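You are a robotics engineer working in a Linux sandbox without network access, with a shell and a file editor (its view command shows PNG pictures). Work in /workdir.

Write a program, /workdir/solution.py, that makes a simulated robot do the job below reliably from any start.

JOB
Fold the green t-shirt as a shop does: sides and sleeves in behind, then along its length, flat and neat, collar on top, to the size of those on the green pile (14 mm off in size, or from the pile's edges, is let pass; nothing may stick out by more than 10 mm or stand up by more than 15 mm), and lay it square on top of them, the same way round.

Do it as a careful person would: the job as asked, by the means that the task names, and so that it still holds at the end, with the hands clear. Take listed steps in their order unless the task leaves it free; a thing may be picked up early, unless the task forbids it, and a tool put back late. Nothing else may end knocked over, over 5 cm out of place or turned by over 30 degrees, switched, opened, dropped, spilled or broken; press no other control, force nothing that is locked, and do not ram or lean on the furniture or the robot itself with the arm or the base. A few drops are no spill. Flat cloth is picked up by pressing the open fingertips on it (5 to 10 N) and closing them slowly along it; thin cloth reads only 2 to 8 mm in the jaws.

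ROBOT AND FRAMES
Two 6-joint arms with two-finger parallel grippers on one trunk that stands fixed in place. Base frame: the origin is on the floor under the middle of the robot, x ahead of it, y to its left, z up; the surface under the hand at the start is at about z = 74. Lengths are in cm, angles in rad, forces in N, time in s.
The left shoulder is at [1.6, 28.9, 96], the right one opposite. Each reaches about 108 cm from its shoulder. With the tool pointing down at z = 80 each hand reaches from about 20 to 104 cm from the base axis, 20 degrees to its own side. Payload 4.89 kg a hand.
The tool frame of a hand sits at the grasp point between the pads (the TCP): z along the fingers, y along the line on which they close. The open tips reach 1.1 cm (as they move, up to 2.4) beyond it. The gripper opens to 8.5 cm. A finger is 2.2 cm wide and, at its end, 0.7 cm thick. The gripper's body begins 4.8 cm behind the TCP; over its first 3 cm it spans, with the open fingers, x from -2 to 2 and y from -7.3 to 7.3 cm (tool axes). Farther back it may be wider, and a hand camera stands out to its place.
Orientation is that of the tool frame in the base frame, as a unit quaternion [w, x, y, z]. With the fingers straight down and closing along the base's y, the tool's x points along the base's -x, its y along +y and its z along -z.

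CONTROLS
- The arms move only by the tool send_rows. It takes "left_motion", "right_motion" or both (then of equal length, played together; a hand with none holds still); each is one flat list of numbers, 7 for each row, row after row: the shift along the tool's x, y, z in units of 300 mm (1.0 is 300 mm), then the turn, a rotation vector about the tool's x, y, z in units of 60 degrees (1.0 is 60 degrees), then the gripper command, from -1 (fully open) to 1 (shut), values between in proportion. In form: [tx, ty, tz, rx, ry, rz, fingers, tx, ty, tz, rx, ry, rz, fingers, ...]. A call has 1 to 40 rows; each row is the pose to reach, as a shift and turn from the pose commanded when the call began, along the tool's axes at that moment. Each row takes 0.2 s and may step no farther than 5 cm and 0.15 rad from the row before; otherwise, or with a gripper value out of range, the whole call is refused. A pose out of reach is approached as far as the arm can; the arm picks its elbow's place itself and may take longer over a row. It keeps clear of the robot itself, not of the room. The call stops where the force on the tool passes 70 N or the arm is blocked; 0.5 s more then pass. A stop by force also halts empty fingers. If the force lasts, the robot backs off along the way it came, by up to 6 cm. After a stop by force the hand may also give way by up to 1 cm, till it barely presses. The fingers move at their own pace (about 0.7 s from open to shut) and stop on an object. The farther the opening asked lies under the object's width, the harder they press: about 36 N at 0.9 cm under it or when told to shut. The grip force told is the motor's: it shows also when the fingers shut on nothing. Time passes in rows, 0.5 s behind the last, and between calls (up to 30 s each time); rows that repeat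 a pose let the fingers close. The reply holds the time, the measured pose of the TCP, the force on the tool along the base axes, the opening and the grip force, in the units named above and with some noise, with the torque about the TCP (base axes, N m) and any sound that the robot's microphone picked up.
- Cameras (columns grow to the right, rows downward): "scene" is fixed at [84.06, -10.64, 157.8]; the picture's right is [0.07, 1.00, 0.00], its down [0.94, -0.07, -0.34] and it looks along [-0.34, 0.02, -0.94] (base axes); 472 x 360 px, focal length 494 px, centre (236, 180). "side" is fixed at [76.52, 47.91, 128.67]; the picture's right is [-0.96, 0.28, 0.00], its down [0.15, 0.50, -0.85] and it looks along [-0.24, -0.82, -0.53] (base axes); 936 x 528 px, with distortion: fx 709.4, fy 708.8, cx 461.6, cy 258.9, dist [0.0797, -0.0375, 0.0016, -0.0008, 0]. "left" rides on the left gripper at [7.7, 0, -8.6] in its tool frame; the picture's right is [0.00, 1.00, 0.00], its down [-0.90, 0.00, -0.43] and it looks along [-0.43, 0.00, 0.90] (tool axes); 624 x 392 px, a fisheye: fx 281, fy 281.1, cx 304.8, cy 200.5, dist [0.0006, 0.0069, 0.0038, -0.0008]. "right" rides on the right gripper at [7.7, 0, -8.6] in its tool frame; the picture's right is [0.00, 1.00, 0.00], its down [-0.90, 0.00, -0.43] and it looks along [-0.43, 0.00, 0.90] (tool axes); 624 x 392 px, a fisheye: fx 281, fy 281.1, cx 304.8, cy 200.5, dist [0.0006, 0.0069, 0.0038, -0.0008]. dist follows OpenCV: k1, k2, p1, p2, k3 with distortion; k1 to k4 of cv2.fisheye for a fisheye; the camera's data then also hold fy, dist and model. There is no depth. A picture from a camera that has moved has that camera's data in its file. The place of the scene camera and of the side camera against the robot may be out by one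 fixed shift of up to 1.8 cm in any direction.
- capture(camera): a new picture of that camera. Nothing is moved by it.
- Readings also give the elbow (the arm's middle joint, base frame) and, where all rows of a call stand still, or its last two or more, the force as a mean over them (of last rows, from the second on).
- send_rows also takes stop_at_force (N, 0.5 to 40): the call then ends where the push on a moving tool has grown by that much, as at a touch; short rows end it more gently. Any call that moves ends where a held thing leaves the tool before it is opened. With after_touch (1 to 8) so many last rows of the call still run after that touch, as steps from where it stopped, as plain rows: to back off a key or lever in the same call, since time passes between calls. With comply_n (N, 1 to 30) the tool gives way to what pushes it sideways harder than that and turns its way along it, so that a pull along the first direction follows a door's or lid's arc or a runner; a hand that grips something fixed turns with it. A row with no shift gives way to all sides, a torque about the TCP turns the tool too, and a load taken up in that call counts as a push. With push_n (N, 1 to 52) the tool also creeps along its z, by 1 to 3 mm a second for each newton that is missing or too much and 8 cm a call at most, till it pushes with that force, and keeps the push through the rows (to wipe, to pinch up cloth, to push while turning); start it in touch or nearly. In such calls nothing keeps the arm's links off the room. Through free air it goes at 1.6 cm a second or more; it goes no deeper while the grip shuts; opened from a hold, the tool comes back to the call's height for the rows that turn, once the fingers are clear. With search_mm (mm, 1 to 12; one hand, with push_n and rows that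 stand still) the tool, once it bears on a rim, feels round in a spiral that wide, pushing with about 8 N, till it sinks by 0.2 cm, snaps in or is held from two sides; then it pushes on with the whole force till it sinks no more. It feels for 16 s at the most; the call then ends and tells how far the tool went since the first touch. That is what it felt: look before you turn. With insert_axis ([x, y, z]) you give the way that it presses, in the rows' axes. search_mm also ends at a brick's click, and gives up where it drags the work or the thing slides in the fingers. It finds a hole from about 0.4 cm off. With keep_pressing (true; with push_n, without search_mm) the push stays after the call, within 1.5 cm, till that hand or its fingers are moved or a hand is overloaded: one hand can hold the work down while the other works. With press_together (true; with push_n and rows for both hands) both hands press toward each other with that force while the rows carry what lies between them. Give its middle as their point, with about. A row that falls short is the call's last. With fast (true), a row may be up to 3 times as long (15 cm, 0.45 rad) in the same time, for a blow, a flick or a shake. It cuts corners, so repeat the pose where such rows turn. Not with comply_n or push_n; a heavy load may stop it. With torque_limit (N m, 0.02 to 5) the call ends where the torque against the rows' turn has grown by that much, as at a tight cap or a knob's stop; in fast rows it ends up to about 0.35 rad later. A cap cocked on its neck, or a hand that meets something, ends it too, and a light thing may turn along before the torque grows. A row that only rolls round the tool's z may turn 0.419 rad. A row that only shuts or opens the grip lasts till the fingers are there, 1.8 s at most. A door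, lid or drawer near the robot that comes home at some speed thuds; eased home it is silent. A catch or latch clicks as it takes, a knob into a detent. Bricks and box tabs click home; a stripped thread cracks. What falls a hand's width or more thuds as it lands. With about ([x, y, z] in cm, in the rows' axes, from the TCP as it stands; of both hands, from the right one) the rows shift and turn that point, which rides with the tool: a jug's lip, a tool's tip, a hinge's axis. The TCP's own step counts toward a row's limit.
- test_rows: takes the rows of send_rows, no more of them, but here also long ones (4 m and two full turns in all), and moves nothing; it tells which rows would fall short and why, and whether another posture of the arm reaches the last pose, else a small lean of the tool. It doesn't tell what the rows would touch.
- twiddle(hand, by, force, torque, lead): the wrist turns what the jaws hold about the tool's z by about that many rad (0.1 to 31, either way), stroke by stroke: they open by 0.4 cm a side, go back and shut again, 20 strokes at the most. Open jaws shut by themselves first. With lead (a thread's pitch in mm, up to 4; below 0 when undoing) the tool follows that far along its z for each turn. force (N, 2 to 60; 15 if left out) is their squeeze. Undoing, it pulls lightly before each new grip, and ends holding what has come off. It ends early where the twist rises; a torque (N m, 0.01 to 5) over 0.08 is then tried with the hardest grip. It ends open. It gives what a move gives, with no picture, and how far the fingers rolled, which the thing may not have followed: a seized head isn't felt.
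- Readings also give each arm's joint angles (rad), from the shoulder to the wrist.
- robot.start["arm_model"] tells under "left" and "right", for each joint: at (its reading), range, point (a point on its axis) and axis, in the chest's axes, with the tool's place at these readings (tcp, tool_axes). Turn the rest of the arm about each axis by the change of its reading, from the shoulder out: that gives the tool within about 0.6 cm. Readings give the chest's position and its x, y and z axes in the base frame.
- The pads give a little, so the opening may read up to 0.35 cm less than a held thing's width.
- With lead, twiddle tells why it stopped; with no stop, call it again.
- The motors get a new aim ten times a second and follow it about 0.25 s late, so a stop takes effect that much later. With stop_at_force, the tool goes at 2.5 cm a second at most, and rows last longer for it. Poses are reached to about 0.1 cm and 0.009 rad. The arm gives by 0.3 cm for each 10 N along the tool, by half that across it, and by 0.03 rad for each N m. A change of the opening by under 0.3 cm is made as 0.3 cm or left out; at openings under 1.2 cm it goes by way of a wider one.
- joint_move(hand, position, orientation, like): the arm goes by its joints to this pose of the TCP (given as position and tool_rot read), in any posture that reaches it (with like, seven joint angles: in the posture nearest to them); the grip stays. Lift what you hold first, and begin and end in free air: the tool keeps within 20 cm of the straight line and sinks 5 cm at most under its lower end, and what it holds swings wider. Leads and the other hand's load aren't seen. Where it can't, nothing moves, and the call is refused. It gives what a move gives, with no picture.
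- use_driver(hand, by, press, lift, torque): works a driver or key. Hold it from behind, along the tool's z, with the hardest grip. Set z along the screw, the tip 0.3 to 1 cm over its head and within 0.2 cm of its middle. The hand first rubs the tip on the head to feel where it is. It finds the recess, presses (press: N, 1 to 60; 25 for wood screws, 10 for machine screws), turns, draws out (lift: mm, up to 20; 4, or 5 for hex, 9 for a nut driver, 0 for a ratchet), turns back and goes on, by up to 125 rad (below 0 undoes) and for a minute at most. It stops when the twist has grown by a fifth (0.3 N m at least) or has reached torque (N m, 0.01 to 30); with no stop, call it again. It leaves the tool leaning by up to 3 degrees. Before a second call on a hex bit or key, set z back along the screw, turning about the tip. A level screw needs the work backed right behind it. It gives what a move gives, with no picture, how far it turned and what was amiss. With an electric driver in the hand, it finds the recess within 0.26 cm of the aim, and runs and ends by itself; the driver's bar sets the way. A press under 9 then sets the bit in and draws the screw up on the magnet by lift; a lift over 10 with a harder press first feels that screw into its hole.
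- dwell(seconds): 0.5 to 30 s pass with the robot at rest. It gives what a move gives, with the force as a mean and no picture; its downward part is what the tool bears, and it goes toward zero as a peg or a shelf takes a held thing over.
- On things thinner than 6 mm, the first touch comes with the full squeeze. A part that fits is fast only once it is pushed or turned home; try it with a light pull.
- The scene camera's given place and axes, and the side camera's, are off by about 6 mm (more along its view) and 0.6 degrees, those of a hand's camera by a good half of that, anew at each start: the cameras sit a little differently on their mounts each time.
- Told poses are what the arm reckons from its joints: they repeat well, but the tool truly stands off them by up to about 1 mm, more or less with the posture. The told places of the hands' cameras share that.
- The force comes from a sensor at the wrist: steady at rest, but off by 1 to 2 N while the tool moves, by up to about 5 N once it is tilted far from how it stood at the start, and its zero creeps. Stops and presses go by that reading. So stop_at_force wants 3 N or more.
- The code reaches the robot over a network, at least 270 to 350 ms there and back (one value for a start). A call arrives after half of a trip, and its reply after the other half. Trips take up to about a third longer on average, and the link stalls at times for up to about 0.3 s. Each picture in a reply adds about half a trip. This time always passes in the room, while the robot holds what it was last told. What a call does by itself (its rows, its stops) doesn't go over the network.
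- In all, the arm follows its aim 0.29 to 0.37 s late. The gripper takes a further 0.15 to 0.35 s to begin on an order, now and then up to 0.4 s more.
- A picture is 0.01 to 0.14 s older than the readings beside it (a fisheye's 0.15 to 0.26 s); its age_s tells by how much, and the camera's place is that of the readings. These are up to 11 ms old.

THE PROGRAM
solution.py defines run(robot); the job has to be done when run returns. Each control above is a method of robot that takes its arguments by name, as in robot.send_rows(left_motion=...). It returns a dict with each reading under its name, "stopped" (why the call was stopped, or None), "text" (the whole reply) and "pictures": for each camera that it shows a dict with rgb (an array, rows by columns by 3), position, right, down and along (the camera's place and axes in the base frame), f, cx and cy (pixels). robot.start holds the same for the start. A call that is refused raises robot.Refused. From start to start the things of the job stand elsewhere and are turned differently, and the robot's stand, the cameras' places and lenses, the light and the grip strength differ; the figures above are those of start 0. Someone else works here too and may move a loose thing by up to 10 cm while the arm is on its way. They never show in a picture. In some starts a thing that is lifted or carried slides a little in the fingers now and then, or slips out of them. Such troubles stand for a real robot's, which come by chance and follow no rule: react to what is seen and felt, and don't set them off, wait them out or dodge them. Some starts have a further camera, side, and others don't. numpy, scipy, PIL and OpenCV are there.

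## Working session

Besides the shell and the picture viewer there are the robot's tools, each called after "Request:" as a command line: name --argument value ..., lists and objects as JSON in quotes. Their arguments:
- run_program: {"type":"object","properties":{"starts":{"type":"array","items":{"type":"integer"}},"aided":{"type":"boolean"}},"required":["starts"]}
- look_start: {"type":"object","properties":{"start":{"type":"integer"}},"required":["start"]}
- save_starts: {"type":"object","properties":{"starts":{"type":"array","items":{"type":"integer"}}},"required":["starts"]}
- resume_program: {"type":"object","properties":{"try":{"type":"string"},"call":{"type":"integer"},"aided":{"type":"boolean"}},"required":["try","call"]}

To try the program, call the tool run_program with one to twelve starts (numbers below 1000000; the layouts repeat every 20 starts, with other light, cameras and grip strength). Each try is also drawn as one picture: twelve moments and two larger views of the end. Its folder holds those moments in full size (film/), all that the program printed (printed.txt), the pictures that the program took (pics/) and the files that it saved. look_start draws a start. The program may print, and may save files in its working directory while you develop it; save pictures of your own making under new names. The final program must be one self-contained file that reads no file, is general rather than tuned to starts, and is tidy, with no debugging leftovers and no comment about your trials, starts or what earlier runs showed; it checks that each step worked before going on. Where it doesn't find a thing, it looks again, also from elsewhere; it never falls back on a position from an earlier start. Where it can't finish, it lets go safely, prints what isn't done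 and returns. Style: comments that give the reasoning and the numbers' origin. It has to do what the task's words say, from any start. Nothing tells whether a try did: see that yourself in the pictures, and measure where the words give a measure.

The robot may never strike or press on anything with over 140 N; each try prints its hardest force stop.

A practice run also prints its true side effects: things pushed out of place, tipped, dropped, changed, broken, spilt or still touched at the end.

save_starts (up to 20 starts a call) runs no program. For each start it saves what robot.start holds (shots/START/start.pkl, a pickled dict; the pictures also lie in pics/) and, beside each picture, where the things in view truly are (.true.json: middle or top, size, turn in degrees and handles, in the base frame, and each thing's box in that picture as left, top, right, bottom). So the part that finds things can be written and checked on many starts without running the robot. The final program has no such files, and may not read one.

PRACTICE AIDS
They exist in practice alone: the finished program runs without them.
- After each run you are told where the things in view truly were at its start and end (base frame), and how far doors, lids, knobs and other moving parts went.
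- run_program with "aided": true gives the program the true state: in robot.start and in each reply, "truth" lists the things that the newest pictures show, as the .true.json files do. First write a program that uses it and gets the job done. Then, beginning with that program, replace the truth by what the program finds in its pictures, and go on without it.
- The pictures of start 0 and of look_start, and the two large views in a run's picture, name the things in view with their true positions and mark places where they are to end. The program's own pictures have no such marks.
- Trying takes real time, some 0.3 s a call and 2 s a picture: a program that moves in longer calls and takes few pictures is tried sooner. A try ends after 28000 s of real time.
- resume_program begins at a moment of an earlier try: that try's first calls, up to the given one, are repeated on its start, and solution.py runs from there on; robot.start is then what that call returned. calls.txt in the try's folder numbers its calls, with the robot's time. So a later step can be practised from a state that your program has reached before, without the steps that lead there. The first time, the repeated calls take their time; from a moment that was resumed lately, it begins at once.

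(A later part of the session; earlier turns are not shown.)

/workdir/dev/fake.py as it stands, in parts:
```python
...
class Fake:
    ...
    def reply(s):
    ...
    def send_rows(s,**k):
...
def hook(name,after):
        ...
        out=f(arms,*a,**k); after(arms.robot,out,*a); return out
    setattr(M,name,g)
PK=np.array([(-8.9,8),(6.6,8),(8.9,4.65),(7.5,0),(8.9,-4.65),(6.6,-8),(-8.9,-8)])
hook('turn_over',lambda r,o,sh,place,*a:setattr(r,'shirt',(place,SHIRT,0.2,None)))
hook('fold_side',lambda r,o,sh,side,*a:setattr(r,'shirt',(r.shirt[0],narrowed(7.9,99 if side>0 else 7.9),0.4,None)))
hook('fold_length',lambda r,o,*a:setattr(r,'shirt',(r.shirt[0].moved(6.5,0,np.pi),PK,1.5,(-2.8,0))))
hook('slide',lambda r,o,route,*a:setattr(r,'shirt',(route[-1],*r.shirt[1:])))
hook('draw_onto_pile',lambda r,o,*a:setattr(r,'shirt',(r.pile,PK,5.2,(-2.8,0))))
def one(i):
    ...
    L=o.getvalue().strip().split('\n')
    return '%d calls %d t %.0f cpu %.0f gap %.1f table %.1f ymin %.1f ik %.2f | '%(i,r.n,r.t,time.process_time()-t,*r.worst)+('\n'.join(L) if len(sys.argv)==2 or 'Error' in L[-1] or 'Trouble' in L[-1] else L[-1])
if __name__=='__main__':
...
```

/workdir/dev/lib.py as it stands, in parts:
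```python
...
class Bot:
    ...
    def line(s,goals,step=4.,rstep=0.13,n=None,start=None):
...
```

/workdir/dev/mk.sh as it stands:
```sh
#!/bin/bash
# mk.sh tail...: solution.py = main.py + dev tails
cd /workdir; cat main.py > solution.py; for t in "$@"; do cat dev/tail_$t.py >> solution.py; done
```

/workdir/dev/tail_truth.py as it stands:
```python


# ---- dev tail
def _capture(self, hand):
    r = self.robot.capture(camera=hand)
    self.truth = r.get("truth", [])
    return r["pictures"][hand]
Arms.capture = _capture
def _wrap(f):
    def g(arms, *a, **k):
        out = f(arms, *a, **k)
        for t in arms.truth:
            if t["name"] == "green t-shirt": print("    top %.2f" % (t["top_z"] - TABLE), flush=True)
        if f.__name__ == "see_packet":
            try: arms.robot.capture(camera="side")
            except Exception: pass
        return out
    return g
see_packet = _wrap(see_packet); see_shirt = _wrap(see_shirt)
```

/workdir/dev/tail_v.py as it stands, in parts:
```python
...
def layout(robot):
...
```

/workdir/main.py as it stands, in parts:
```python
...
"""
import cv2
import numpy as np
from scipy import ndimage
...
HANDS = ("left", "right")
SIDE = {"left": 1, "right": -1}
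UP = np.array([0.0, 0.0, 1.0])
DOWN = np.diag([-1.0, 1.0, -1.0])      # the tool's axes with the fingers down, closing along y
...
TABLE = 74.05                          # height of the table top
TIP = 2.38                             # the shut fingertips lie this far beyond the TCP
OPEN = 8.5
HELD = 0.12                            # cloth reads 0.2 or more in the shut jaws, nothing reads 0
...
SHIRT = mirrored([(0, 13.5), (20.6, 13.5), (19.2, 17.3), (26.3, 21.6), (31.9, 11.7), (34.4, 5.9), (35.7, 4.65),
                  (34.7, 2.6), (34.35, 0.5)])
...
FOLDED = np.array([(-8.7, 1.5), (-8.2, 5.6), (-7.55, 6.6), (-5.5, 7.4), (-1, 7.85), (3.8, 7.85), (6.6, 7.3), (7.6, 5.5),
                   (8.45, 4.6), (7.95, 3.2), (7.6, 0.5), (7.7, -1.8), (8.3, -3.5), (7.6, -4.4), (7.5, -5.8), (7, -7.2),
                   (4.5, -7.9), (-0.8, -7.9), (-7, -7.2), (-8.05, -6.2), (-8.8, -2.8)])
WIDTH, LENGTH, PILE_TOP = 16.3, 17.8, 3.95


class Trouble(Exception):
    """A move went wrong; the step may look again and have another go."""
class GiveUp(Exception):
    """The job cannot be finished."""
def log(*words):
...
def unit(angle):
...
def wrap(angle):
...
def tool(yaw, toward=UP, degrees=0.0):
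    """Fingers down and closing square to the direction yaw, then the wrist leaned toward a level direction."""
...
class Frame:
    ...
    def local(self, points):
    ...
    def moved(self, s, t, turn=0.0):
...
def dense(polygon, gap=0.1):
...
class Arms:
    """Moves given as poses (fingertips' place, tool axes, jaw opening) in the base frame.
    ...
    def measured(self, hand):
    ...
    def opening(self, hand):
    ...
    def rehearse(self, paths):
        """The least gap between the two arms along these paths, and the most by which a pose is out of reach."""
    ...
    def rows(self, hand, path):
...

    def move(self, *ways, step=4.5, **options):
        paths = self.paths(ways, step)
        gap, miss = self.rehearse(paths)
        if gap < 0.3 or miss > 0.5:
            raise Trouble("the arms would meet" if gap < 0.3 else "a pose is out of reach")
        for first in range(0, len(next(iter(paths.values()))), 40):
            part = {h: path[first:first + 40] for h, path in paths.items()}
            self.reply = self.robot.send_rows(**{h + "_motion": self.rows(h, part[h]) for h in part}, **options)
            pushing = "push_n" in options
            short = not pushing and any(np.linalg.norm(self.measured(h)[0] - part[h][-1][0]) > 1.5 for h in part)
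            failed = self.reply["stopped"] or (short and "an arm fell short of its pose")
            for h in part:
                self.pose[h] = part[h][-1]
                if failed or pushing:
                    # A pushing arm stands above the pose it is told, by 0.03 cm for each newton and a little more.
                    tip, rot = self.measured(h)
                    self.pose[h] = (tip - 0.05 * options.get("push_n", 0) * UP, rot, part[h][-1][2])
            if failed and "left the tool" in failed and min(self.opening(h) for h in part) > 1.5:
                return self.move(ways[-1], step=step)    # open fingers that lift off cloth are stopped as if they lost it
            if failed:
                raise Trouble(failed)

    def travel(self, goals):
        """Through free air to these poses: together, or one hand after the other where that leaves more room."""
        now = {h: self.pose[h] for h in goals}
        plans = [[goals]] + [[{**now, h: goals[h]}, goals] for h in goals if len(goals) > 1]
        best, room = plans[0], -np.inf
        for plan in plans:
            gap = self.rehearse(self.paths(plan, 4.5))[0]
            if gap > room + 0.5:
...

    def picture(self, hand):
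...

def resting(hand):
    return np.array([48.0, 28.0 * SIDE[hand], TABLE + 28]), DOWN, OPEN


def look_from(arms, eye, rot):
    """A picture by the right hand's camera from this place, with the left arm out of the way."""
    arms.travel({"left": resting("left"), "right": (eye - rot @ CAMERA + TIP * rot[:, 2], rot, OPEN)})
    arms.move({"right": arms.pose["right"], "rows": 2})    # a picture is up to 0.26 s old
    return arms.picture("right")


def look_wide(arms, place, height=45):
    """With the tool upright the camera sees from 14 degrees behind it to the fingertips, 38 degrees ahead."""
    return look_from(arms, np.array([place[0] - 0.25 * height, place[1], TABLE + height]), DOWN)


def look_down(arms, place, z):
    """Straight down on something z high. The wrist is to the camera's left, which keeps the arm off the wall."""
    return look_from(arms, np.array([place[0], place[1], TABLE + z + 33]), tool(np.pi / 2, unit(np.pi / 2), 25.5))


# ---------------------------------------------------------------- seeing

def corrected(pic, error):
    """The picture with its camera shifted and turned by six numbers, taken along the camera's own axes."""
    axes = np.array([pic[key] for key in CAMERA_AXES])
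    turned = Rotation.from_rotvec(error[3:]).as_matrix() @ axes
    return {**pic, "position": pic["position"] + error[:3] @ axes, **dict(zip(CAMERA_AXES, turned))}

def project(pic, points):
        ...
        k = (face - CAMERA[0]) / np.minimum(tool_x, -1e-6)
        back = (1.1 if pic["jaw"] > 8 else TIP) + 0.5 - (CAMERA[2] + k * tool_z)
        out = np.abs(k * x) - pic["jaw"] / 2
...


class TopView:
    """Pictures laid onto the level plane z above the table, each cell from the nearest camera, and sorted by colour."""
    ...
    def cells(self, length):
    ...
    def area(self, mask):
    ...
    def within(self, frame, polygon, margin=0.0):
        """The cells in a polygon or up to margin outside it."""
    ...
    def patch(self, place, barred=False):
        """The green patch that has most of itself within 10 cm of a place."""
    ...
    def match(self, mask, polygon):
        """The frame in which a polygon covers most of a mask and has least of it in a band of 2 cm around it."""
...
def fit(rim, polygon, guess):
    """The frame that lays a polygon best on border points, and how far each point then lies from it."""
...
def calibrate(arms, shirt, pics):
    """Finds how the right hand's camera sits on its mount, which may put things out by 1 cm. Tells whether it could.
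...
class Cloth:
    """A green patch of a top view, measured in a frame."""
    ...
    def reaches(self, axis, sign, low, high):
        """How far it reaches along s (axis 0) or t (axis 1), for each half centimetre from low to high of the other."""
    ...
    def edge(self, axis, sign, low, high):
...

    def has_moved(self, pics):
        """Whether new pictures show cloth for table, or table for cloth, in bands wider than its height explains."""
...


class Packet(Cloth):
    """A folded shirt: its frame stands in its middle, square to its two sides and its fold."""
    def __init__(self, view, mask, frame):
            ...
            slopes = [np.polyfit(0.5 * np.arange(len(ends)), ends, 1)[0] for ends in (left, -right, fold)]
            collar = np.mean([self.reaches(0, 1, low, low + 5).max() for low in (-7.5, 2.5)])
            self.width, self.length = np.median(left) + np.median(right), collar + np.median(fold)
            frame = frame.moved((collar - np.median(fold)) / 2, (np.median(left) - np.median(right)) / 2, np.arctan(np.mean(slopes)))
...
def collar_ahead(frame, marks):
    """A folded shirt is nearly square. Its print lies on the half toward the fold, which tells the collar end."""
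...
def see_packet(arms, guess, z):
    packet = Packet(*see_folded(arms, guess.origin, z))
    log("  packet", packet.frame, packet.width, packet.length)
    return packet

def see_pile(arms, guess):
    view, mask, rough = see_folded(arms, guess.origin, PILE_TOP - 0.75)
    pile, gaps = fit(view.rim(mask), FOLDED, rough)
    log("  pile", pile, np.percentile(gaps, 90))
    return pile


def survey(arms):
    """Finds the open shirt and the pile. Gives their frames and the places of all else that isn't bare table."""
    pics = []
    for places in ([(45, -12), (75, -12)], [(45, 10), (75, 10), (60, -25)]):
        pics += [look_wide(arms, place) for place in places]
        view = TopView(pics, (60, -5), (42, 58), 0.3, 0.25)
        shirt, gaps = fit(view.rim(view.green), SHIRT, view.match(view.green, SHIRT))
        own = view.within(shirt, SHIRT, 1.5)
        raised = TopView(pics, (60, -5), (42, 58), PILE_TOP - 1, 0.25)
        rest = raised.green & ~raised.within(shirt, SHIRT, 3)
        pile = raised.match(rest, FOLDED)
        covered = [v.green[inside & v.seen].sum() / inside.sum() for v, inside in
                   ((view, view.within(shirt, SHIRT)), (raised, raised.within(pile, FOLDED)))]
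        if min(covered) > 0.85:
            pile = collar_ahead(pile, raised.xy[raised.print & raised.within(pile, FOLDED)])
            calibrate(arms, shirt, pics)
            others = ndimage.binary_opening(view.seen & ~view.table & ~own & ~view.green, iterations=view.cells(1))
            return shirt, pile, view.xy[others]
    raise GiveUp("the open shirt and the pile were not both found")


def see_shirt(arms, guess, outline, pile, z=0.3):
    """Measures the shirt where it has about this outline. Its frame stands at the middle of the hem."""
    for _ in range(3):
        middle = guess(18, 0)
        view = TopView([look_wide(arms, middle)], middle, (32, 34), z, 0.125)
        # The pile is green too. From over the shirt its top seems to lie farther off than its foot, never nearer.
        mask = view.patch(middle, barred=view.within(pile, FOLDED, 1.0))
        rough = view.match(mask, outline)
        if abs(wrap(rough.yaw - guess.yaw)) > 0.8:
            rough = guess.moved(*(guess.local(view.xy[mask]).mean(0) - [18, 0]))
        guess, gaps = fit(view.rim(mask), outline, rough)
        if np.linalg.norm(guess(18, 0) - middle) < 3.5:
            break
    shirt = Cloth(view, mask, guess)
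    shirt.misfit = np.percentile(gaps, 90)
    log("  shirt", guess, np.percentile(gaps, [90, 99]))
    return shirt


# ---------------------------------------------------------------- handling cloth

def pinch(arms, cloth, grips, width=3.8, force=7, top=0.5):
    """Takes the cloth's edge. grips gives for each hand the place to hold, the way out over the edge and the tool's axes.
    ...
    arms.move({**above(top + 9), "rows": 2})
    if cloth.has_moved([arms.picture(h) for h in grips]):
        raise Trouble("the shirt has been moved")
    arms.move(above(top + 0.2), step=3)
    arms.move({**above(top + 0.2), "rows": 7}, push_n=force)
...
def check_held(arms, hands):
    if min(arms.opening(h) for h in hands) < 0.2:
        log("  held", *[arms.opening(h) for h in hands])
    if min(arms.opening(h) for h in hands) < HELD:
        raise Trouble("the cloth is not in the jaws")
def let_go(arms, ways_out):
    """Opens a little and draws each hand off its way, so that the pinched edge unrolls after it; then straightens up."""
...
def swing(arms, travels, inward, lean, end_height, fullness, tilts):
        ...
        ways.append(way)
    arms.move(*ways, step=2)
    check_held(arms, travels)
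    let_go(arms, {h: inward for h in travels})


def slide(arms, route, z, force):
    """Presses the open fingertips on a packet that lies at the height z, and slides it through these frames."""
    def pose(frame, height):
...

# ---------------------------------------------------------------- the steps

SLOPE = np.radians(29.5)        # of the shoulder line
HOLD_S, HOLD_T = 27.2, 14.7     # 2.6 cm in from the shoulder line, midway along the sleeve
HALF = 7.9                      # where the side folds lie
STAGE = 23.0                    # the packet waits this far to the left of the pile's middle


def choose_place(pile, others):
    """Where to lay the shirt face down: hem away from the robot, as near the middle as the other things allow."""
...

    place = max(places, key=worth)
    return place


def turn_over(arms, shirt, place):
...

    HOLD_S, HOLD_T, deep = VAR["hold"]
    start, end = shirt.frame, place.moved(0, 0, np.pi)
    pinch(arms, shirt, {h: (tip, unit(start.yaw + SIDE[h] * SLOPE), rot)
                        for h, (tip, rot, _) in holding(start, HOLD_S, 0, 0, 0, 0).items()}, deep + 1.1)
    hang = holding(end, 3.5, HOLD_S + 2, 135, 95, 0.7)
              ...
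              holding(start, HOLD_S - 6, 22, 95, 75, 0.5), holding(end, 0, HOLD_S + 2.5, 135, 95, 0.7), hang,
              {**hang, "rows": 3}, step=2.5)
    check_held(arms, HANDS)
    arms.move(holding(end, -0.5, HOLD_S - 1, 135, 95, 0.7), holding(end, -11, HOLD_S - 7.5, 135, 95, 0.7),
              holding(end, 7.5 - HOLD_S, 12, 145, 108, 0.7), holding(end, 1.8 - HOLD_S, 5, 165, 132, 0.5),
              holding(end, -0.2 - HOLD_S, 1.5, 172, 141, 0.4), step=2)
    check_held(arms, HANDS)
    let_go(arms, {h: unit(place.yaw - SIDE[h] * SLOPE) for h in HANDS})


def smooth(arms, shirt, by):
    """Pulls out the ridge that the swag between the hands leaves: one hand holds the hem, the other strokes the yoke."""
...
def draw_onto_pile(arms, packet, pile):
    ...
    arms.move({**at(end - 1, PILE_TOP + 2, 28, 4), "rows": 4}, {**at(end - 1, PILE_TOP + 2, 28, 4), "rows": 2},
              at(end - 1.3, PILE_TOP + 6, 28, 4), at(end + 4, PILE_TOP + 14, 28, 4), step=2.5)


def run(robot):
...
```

```bash
cd /workdir; ls runs/049_start48/pics | grep png | tr '\n' ' '; F=$(python3 - <<'E'
import glob,json
print(' '.join(f for f in sorted(glob.glob('runs/049_start48/pics/*right.png')) if json.load(open(f[:-3]+'json'))['position'][2]<80))
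E
); python3 dev/prof.py 64.64 0.14 74.05 $F
```

```text
128_side.png 131_right.png 136_right.png 152_scene.png 162_scene.png 172_scene.png 182_scene.png 185_right.png 189_right.png 194_right.png 195_side.png 
```

View /workdir/dev/s.png

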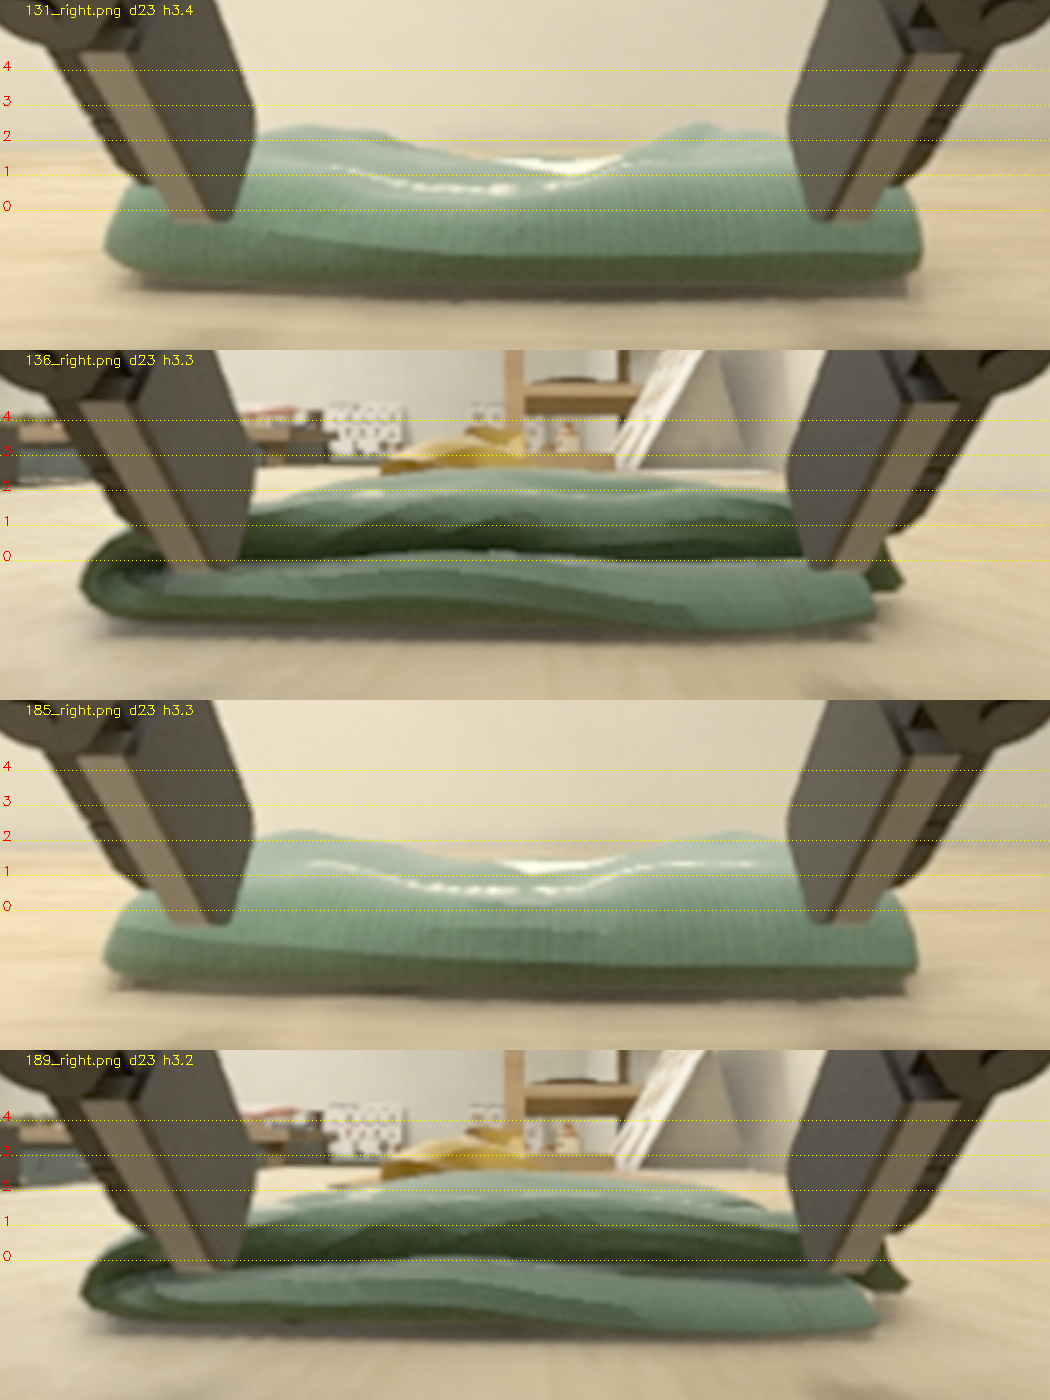

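```bash
cd /workdir
cp main.py dev/main_048.py; python3 - <<'E'
s=open('main.py').read()
def rep(a,b,n=1):
    global s
    assert s.count(a)>=1,a
    s=s.replace(a,b,n)
def between(a,b,new):
    global s
    i=s.index(a); j=s.index(b,i) if b else len(s)
    s=s[:i]+new+s[j:]

between('    def move(self, *ways','    def travel(self','''    def move(self, *ways, step=4.5, **options):
        paths = self.paths(ways, step)
        gap, miss = self.rehearse(paths)
        if gap < 0.3 or miss > 0.5:
            raise Trouble("the arms would meet" if gap < 0.3 else "a pose is out of reach")
        for first in range(0, len(next(iter(paths.values()))), 40):
            self.send({h: path[first:first + 40] for h, path in paths.items()}, options)

    def send(self, paths, options, again=2):
        self.reply = self.robot.send_rows(**{h + "_motion": self.rows(h, path) for h, path in paths.items()}, **options)
        pushing = "push_n" in options
        short = not pushing and any(np.linalg.norm(self.measured(h)[0] - path[-1][0]) > 1.5 for h, path in paths.items())
        failed = self.reply["stopped"] or (short and "an arm fell short of its pose")
        for h, path in paths.items():
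            self.pose[h] = path[-1]
            if failed or pushing:
                # A pushing arm stands above the pose it is told, by 0.03 cm for each newton and a little more.
                tip, rot = self.measured(h)
                self.pose[h] = (tip - 0.05 * options.get("push_n", 0) * UP, rot, path[-1][2])
        if failed and "left the tool" in failed and again:
            # Open fingers that lift off cloth are stopped as if they had lost it. And where cloth has slipped from one
            # hand, the other still has to lay it down. So the path is finished, and the step checks the jaws afterward.
            reached = np.argmin(sum(np.linalg.norm([tip - self.pose[h][0] for tip, _, _ in paths[h]], axis=1) for h in paths))
            rest = self.paths([dict(zip(paths, poses)) for poses in list(zip(*paths.values()))[reached:]], 4.5)
            self.send({h: path[:40] for h, path in rest.items()}, options, again - 1)
        elif failed:
            raise Trouble(failed)

''')
between('def resting(hand)','def look_from','''def resting(hand):
    return np.array([48.0, 28.0 * SIDE[hand], TABLE + 28]), DOWN, OPEN


def fingertips(place, yaw, toward=UP, lean=0.0):
    """The pose that sets the wide-open fingertips on a place. Leaned, they touch with an edge, 1.1 cm off their middle."""
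    rot = tool(yaw, toward, lean)
    return place - rot @ [-1.1 * np.sign(round(rot[2, 0], 3)), 0, OPEN_TIP - TIP], rot, OPEN


def rest(arms):
    arms.travel({h: resting(h) for h in HANDS})


def withdraw(arms):
    """From wherever a step broke off: opens the jaws a little, lifts the hands out of the cloth and takes them back."""
    def raised(hand, by):
        tip, rot, jaw = arms.pose[hand]
        return np.r_[tip[:2], max(tip[2], min(tip[2] + by, TABLE + 20))], rot, max(jaw, 2.2)

    for by in (0, 12):
        with suppress(Trouble):
            arms.move({**{h: raised(h, by) for h in HANDS}, "rows": 4}, step=2.5)
    with suppress(Trouble):
        rest(arms)


''')
rep('import cv2\n','from collections import Counter\nfrom contextlib import suppress\n\nimport cv2\n')
rep('''TIP = 2.38                             # the shut fingertips lie this far beyond the TCP
''','''TIP, OPEN_TIP = 2.38, 1.1              # the shut and the wide-open fingertips lie this far beyond the TCP
''')
rep('(1.1 if pic["jaw"] > 8 else TIP)','(OPEN_TIP if pic["jaw"] > 8 else TIP)')
rep('''WIDTH, LENGTH, PILE_TOP = 16.3, 17.8, 3.95
''','''WIDTH, LENGTH, PILE_TOP = 16.3, 17.8, 3.95
SHIRT_LENGTH = 35.4                    # from the hem to the collar's tips, as the camera reads it
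HALF_HEM, HALF_YOKE = 7.5, 7.95        # where the side folds lie: narrower at the hem, which is to lie hidden below
''')
between('def see_pile(arms','def survey','''def see_pile(arms, guess):
    view, mask, rough = see_folded(arms, guess.origin, PILE_TOP - 0.75)
    frame, gaps = fit(view.rim(mask), FOLDED, rough)
    log("  pile", frame, np.percentile(gaps, 90))
    if np.percentile(gaps, 90) > 1:
        raise Trouble("the pile's outline is not clear")
    return Cloth(view, mask, frame)


''')
between('def survey','# ---------------------------------------------------------------- handling cloth','''def survey(arms):
    """Finds the open shirt and the pile. Gives their frames and the places of all else that isn't bare table."""
    pics, found = [], None
    for places in ([(45, -12), (75, -12)], [(45, 10), (75, 10), (60, -25)], [(45, -5), (75, -5), (60, -25)]):
        pics = [look_wide(arms, place) for place in places] + ([] if found else pics)
        view = TopView(pics, (60, -5), (42, 58), 0.3, 0.25)
        raised = TopView(pics, (60, -5), (42, 58), PILE_TOP - 1, 0.25)
        with suppress(Trouble):
            shirt = fit(view.rim(view.green), SHIRT, view.match(view.green, SHIRT))[0]
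            pile = raised.match(raised.green & ~raised.within(shirt, SHIRT, 3), FOLDED)
            if view.green[view.within(shirt, SHIRT)].mean() > 0.85 and raised.green[raised.within(pile, FOLDED)].mean() > 0.85:
                others = ndimage.binary_opening(view.seen & ~view.table & ~view.green, iterations=view.cells(1))
                found = shirt, collar_ahead(pile, raised.xy[raised.print & raised.within(pile, FOLDED)]), view.xy[others]
                if calibrate(arms, shirt, pics):
                    break
    if not found:
        raise GiveUp("the open shirt and the pile were not both found")
    return found


def outline(sides_in):
    """The shirt's outline with none, the left or both of its sides folded in."""
    s, t = dense(SHIRT, 0.5).T
    half = np.interp(s, [2, 26], [HALF_HEM, HALF_YOKE])
    return np.c_[s, np.clip(t, -half if sides_in > 1 else None, half if sides_in else np.inf)]


class Shirt(Cloth):
    """The shirt before its last fold, in a frame that stands at the middle of its hem."""

    def __init__(self, view, mask, guess):
        fits, rim = [], view.rim(mask)
        for sides_in in range(3):
            polygon = outline(sides_in)
            rough = view.match(mask, polygon)
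            if sides_in == 2 and abs(wrap(rough.yaw - guess.yaw)) > np.pi / 2:    # a strip's two ends are much alike
                rough = rough.moved(SHIRT_LENGTH, 0, np.pi)
            frame = fit(rim, polygon, rough)[0]
            inside = view.within(frame, polygon) & view.seen
            fits.append(((inside & mask).sum() / (inside | mask).sum(), sides_in, frame))
        self.likeness, self.sides_in, frame = max(fits, key=lambda entry: entry[0])
        Cloth.__init__(self, view, mask, frame)
        self.face_up = view.area(view.print & mask) > 6    # the print has some 15 cm2
        self.hem, self.collar = self.edge(0, -1, -6, 6), np.mean(self.collar_tips())


def see_shirt(arms, guess, pile):
    middle = guess(18, 0)
    for _ in range(3):
        view = TopView([look_wide(arms, middle)], middle, (32, 34), 0.35, 0.125)
        # The pile is green too. From over the shirt its top seems to lie farther off than its foot, never nearer.
        shirt = Shirt(view, view.patch(middle, barred=view.within(pile, FOLDED, 1.0)), guess)
        eye, middle = middle, shirt.frame(18, 0)
        if np.linalg.norm(middle - eye) < 3.5:
            break
    log("  shirt", shirt.frame, shirt.sides_in, shirt.likeness, shirt.collar - shirt.hem)
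    return shirt


''')
rep('''    def has_moved(self''','''    def collar_tips(self):
        return np.array([self.reaches(0, 1, low, low + 4.5).max() for low in (-7, 2.5)])

    def has_moved(self''')
rep('''            collar = np.mean([self.reaches(0, 1, low, low + 5).max() for low in (-7.5, 2.5)])
''','''            collar = np.mean(self.collar_tips())
''')
rep('''    log("  packet", packet.frame, packet.width, packet.length)''','''    log("  packet", packet.frame, packet.width, packet.length, np.diff(packet.collar_tips())[0])''')
rep('''def pinch(arms, cloth, grips, width=3.8, force=7, top=0.5):''','''def pinch(arms, watched, grips, width, force=7, top=0.5):''')
rep('''    if cloth.has_moved([arms.picture(h) for h in grips]):
        raise Trouble("the shirt has been moved")
''','''    pics = [arms.picture(h) for h in grips]
    if any(cloth.has_moved(pics) for cloth in watched):
        raise Trouble("something has been moved")
''')
rep('''    if min(arms.opening(h) for h in hands) < 0.2:
        log("  held", *[arms.opening(h) for h in hands])
''','')
rep('''    arms.move(*ways, step=2)
    check_held(arms, travels)
''','''    arms.move(*ways, step=2)
''')
between('def slide(arms','# ---------------------------------------------------------------- the steps','''def slide(arms, route, z=0.0):
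    """Presses the open fingertips on a packet and slides it through these frames: cloth holds on them, not on the table."""
    def at(frame, height):
        return {"right": fingertips(frame(0, 0, height), frame.yaw)}

    arms.travel(at(route[0], z + 8))
    arms.move(at(route[0], z + 1.3), step=2)
    arms.move({**at(route[0], z + 1.3), "rows": 6}, push_n=3)
    height = arms.pose["right"][0][2] - TABLE + TIP - OPEN_TIP
    arms.move(*[at(frame, height) for frame in route[1:]], {**at(route[-1], height), "rows": 2}, step=1.2, push_n=3)
    arms.move(at(route[-1], z + 10), step=2.5)


def over_packet(frame, s, t, z, lean, rows=1):
    """A way point with the right hand's open fingertips in line along a packet, and the wrist leaned to its left."""
    return {"right": fingertips(frame(s, t, z), frame.yaw + np.pi / 2, frame.across, lean), "rows": rows}


def pat(arms, frame, z, lean):
    """Creases the folds of a packet that lies at the height z with the open fingertips, which takes 1 cm off its loops.

    The stack gives to about 0.6 cm; aiming 0.4 cm lower makes some 10 N.
    """
    def at(s, t, height, rows=1):
        return over_packet(frame, s, t, z + height, lean, rows)

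    spots = [(-2.7, 6.4), (-0.3, 6.4), (2.0, 6.4), (1.2, 2), (1.2, -2), (2.0, -6.4), (-0.3, -6.4), (-2.7, -6.4), (-2.9, -2), (-2.9, 2)]
    arms.travel({"right": at(*spots[0], 7)["right"]})
    for s, t in spots:
        arms.move(at(s, t, 4.4), at(s, t, 4.4), at(s, t, 0.2, 2), at(s, t, 0.2, 2))
        arms.move(at(s, t, 4.4))
    arms.move(at(0, 0, 9))


''')
between('SLOPE = np.radians','def choose_place','''SLOPE = np.radians(29.5)        # of the shoulder line
HOLD_S, HOLD_T = 27.75, 15.0    # 2 cm in from the shoulder line, midway along the sleeve
STAGE = 23.0                    # the packet waits this far to the left of the pile's middle
WALL_LEAN = 25                  # degrees to the left, which keeps the right arm within the pile's own right edge


''')
rep('''    place = max(places, key=worth)
    return place
''','''    return max(places, key=worth)
''')
rep('''    HOLD_S, HOLD_T, deep = VAR["hold"]
''','')
rep('''    pinch(arms, shirt, {h: (tip, unit(start.yaw + SIDE[h] * SLOPE), rot)
                        for h, (tip, rot, _) in holding(start, HOLD_S, 0, 0, 0, 0).items()}, deep + 1.1)''','''    pinch(arms, [shirt], {h: (tip, unit(start.yaw + SIDE[h] * SLOPE), rot)
                          for h, (tip, rot, _) in holding(start, HOLD_S, 0, 0, 0, 0).items()}, 3.2)''')
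rep('''              {**hang, "rows": 3}, step=2.5)
    check_held(arms, HANDS)
''','''              {**hang, "rows": 3}, step=2.5)
''')
rep('''172, 141, 0.4), step=2)
    check_held(arms, HANDS)
    let_go(arms, {h: unit(place.yaw - SIDE[h] * SLOPE) for h in HANDS})
''','''172, 141, 0.4), step=2)
    let_go(arms, {h: unit(place.yaw - SIDE[h] * SLOPE) for h in HANDS})
''')
between('def smooth(arms',None,'''def smooth(arms, shirt):
    """Pulls out a ridge that the swag between the hands has left: one hand holds the hem, the other strokes the yoke."""
    def at(shift, z):
        return {h: fingertips(shirt.frame(s, 0, z), shirt.frame.yaw + np.pi) for h, s in (("left", 4), ("right", 27.5 + shift))}

    by = SHIRT_LENGTH - (shirt.collar - shirt.hem) + 0.6
    arms.travel(at(0, 6))
    arms.move(at(0, 0.6))
    arms.move({**at(0, 0.6), "rows": 6}, push_n=4)
    z = np.mean([arms.pose[h][0][2] for h in HANDS]) - TABLE + TIP - OPEN_TIP
    arms.move(at(by, z), {**at(by, z), "rows": 2}, step=0.8, push_n=4)
    arms.move(at(by, 8))


def fold_side(arms, shirt, side):
    """Folds in one side of the face-down shirt: one hand takes the corner of the hem, the other the sleeve's tip."""
    frame, out = shirt.frame, side * shirt.frame.across
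    near = "left" if out[1] > 0 else "right"    # the arms cross least where the side's own one takes the sleeve
    far = HANDS[near == "left"]
    hem_t = side * shirt.edge(1, side, shirt.hem + 1, shirt.hem + 4) - 2.1
    tip = shirt.st[np.argmax(shirt.st @ [0.25, side * 0.97])]
    sleeve_t = side * tip[1] - 2.5
    rot = tool(frame.yaw + np.pi)
    pinch(arms, [shirt], {far: (frame(shirt.hem + 2, side * hem_t), out, rot), near: (frame(tip[0] - 0.6, side * sleeve_t), out, rot)}, 3.0)
    swing(arms, {far: 2 * (hem_t - HALF_HEM + 0.15), near: 2 * (sleeve_t - HALF_YOKE)}, -out, 42, 1.3, 0.8, {near: frame.along})
    rest(arms)


def far_hand(frame):
    """The hand that reaches farthest along a frame's line."""
    return "left" if frame.origin[1] > 1 else "right"


def fold_length(arms, strip):
    """Carries the collar over to the hem. One wide pinch below the neck also clamps both sleeves, which cross there."""
    frame, hem, collar = strip.frame, strip.hem, strip.collar
    middle = (strip.edge(1, 1, collar - 12, collar - 3) + strip.edge(1, -1, collar - 12, collar - 3)) / 2
    log("  strip", middle, strip.reaches(1, 1, 2, 29)[::17], strip.reaches(1, -1, 2, 29)[::17])
    # The wrist leans outward so that the outer finger reaches the table while the inner one stands on six layers.
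    hand, rot = far_hand(frame), tool(frame.yaw - np.pi / 2, frame.along, 8)
    rest(arms)
    pinch(arms, [strip], {hand: (frame(collar - 7.5, middle), frame.along, rot)}, 7.2, force=8, top=0.3)
    swing(arms, {hand: collar - hem - 12.85}, -frame.along, VAR["lean"], 3, 0.95, {})
    return frame.moved(hem + LENGTH / 2 - 2.4, middle, np.pi)


def stroke_collar(arms, frame):
    """Tips over a collar that has stayed curled back: one hand holds the fold, the other strokes out over the collar."""
    stroker = far_hand(frame)
    holder = HANDS[stroker == "left"]

    def at(s, z, lifted=0.0):
        return {holder: fingertips(frame(-5.5, 0, 0.4 + lifted), frame.yaw, -frame.along, 32),
                stroker: fingertips(frame(s, 0, z + lifted), frame.yaw, frame.along, 15)}

    rest(arms)
    arms.travel(at(0.5, 2.6, 8))
    arms.move(at(0.5, 2.6), {**at(0.5, 2.6), "rows": 2}, at(6, 2.0), at(11, 1.4), step=1.5)
    arms.move(at(11, 1.4, 8), step=2.5)
    rest(arms)


def line_up(arms, packet, pile):
    """Slides the packet over the table to the pile's left, never nearer to the pile than it ends."""
    s, t = pile.local(packet.origin)
    route = [packet, pile.moved(0, STAGE)]
    if t < STAGE - 2 and abs(s) > 5:
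        route.insert(1, pile.moved(np.clip(s, -18, 18), STAGE))
    slide(arms, route)


def draw_onto_pile(arms, packet, pile):
    """Takes the middle of the packet's right edge and draws it up onto the pile. Hung free, it would spring open."""
    def at(t, z, lean, jaw=0.0):
        return {"right": (pile.frame(0.35, t, z), tool(pile.frame.yaw, pile.frame.across, lean), jaw)}

    hold, out = 3.1 - packet.width / 2, -packet.frame.across
    pinch(arms, [packet, pile], {"right": (packet.frame(0.35, hold), out, tool(packet.frame.yaw, out, 10))}, 4.4, force=6, top=0.7)
    log("  held", arms.opening("right"))
    if arms.opening("right") < 0.5:    # both halves read 0.6 to 0.8 cm, the upper one alone about half of that
        let_go(arms, {"right": out})
        raise Trouble("the lower half is not in the jaws")
    t, end = pile.frame.local(arms.pose["right"][0])[1], hold - 0.35
    arms.move(at(t - 1.5, 4, 0), at(t - 4.5, 8, 0), at(9, 11, 0), at(5, 13, 5), at(1.2, 14.7, 12), at(-1.2, 13.6, 18),
              at(hold + 1.5, 10.5, 26), step=1.5)
    arms.move(at(end + 0.4, PILE_TOP + 3, 28), at(end, PILE_TOP + 1.2, 28), step=1)
    arms.move({**at(end - 1, PILE_TOP + 2, 28, 4), "rows": 4}, {**at(end - 1, PILE_TOP + 2, 28, 4), "rows": 2},
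              at(end - 1.3, PILE_TOP + 6, 28, 4), at(end + 4, PILE_TOP + 14, 28, 4), step=2.5)


def nudge(arms, frame, goal):
    """Shifts the packet a little on the pile, under the open fingertips."""
    def at(where, height, rows=1):
        return over_packet(where, 0, 0, PILE_TOP + height, WALL_LEAN, rows)

    arms.travel({"right": at(frame, 7)["right"]})
    arms.move(at(frame, 0.35), at(frame, 0.35, 3), at(goal, 0.35, 6), at(goal, 0.35, 3), step=2)
    arms.move(at(goal, 9), step=2.5)


# ---------------------------------------------------------------- the job

class Tries(Counter):
    """Counts the goes at each step. A step that breaks off is let go of, so that the next look can decide anew."""

    def go(self, limit, step, arms, *arguments):
        self[step] += 1
        if self[step] > limit:
            raise GiveUp(f"{step.__name__.replace('_', ' ')} did not work in {limit} goes")
        try:
            return step(arms, *arguments)
        except Trouble as trouble:
            print(f"Broke off {step.__name__.replace('_', ' ')}: {trouble}")
            withdraw(arms)
            return None


def fold(arms, frame, pile, others):
    """Looks at the shirt and does the step that its shape calls for, up to the last fold. Gives the packet's frame."""
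    tries = Tries()
    while True:
        shirt = see_shirt(arms, frame, pile)
        frame = shirt.frame
        if shirt.likeness < 0.75:
            raise GiveUp("the shirt lies crumpled")
        if shirt.face_up:
            frame = tries.go(4, turn_over, arms, shirt, choose_place(pile, others)) or frame
        elif not shirt.sides_in and shirt.collar - shirt.hem < SHIRT_LENGTH - 0.6 and tries[smooth] < 2:
            tries.go(2, smooth, arms, shirt)
        elif shirt.sides_in < 2:
            tries.go(6, fold_side, arms, shirt, -1 if shirt.sides_in else 1)
        elif packet := tries.go(3, fold_length, arms, shirt):
            return packet


def flatten(arms, frame):
    """Sees that the collar lies flat, and creases the folds."""
    tries = Tries()
    packet = see_packet(arms, frame, 2.0)
    while tries[stroke_collar] < 2 and (packet.length < 16.8 or np.ptp(packet.collar_tips()) > 0.7):
        tries.go(2, stroke_collar, arms, packet.frame)
        packet = see_packet(arms, packet.frame, 2.0)
    tries.go(1, pat, arms, packet.frame, 0, 0)
    return packet.frame


def move_to_pile(arms, frame, pile_frame):
    """Lines the packet up beside the pile and draws it on top. Gives the pile's frame."""
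    tries = Tries()
    while True:
        pile = see_pile(arms, pile_frame)
        packet = see_packet(arms, frame, 1.3)
        frame, pile_frame = packet.frame, pile.frame
        off, skew = pile_frame.local(frame.origin) - [0, STAGE], np.degrees(wrap(frame.yaw - pile_frame.yaw))
        if np.abs(off).max() > 0.8 or abs(skew) > 2:
            tries.go(4, line_up, arms, frame, pile_frame)
            frame = pile_frame.moved(0, STAGE)
        elif tries.go(3, draw_onto_pile, arms, packet, pile):
            return pile_frame


def square_up(arms, pile):
    """Measures the laid packet against the pile's rectangle, and shifts it till it lies in the middle."""
    for goes_left in (2, 1, 0):
        view, mask, _ = see_folded(arms, pile.origin, PILE_TOP + 1.1)
        packet, st = Packet(view, mask, pile), pile.local(view.xy[mask])
        low, high = np.percentile(st, [0.1, 99.9], axis=0)
        off, skew = (low + high) / 2, wrap(packet.frame.yaw - pile.yaw)
        log("  laid", low, high, np.degrees(skew))
        if not goes_left or (np.abs(off).max() < 0.25 and abs(np.degrees(skew)) < 2):
            break
        nudge(arms, pile.moved(*off, skew), pile)


def run(robot):
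    arms = Arms(robot)
    try:
        shirt, pile, others = survey(arms)
        packet = flatten(arms, fold(arms, shirt, pile, others))
        pile = move_to_pile(arms, packet, pile)
        see_packet(arms, pile, PILE_TOP + 1.3)
        pat(arms, pile, PILE_TOP, WALL_LEAN)
        square_up(arms, pile)
    except (GiveUp, Trouble, robot.Refused) as reason:
        print("The shirt is not folded and on the pile:", reason)
    withdraw(arms)
''')
rep('''    let_go(arms, {h: unit(place.yaw - SIDE[h] * SLOPE) for h in HANDS})
''','''    let_go(arms, {h: unit(place.yaw - SIDE[h] * SLOPE) for h in HANDS})
    return place
''')
rep('''at(end + 4, PILE_TOP + 14, 28, 4), step=2.5)
''','''at(end + 4, PILE_TOP + 14, 28, 4), step=2.5)
    return pile.frame
''')
open('main.py','w').write(s)
f=open('dev/fake.py').read()
f=f.replace("narrowed(7.9,99 if side>0 else 7.9)","outline(1 if side>0 else 2)")
f=f.replace("(r.shirt[0].moved(6.5,0,np.pi),PK,1.5,(-2.8,0))))","(r.shirt[0].moved(6.5,0,np.pi),PK*[0.9,1],1.5,(-2.8,0))))\nhook('stroke_collar',lambda r,o,*a:setattr(r,'shirt',(r.shirt[0],PK,1.5,(-2.8,0))))\nhook('nudge',lambda r,o,*a:setattr(r,'shirt',(r.pile,PK,5.2,(-2.8,0))))")
f=f.replace("hook('draw_onto_pile',lambda r,o,*a:setattr(r,'shirt',(r.pile,","hook('draw_onto_pile',lambda r,o,*a:setattr(r,'shirt',(r.pile.moved(0.3,-0.7,0.04),")
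f=f.replace("    setattr(M,name,g)","    g.__name__=name; setattr(M,name,g)").replace("or 'Trouble' in L[-1]","or 'Trouble' in L[-1] or 'Broke' in o.getvalue()")
open('dev/fake.py','w').write(f)
E
cat > dev/tail_e.py <<'E'

_run = run
def run(robot):
    global VAR
    VAR = {"lean": (45, 58)[layout(robot) % 2]}
    print(VAR)
    _run(robot)
E
python3 - <<'E'
s=open('/workdir/dev/tail_truth.py').read()
s=s[:s.index('def _wrap')]+'''def _wrap(f):
    def g(arms, *a, **k):
        out = f(arms, *a, **k)
        for t in arms.truth:
            if t["name"] == "green t-shirt": print("    top %.2f" % (t["top_z"] - TABLE), end="", flush=True)
        return out
    return g
see_folded = _wrap(see_folded)
'''
open('/workdir/dev/tail_truth.py','w').write(s)
E
dev/mk.sh truth v e; OMP_NUM_THREADS=1 python3 dev/fake.py 3;  OMP_NUM_THREADS=1 python3 dev/fake.py | cut -c1-200
```

```text
3 calls 139 t 303 cpu 7 gap 4.1 table 3.6 ymin -47.0 ik 0.05 | {'lean': 58}
  camera [0.01, 0.01, 0.04] [-0.03, -0.01, 0.03] 2064 0.12
  shirt (49.39, 3.08, 0.8 deg) 0 0.98 35.56
  shirt (72.47, 7.47, -180.0 deg) 0 0.98 35.38
  shirt (72.52, 7.46, -180.0 deg) 1 0.99 35.69
  shirt (72.55, 7.52, -179.9 deg) 2 0.99 35.69
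  strip -0.02 [7.5, 7.75, 7.86, 8.11] [7.5, 7.75, 7.89, 8.02]
  packet (65.98, 7.49, 0.1 deg) 15.8 15.7 0.01
Broke off stroke collar: the arms would meet
  packet (65.93, 7.54, 0.2 deg) 15.8 15.79 0.03
Broke off stroke collar: the arms would meet
  packet (65.93, 7.49, 0.0 deg) 15.8 15.7 0.01
  pile (45.79, -27.32, 17.2 deg) 0.11
  packet (65.93, 7.49, -0.0 deg) 16.1 16.1 -0.0
  pile (45.79, -27.32, 17.2 deg) 0.11
  packet (38.92, -5.37, 17.3 deg) 16.11 16.06 -0.02
  held 0.75
  packet (46.23, -27.88, 19.3 deg) 16.02 17.69 -0.08
  laid [-8.75, -8.85] [9.02, 7.42] 2.2
  laid [-8.89, -7.97] [8.64, 8.02] -0.06
0 calls 139 t 306 cpu 7 gap 4.6 table 3.6 ymin -60.5 ik 0.05 | {'lean': 45}
  camera [-0.0, -0.01, 0.02] [0.0, -0.0, -0.01] 1847 0.12
  shirt (57.34, -9.04, 4.9 deg) 0 0.98 35.55
  shirt (72.47, -0.05, -180.0 deg) 0 0.98 35.38
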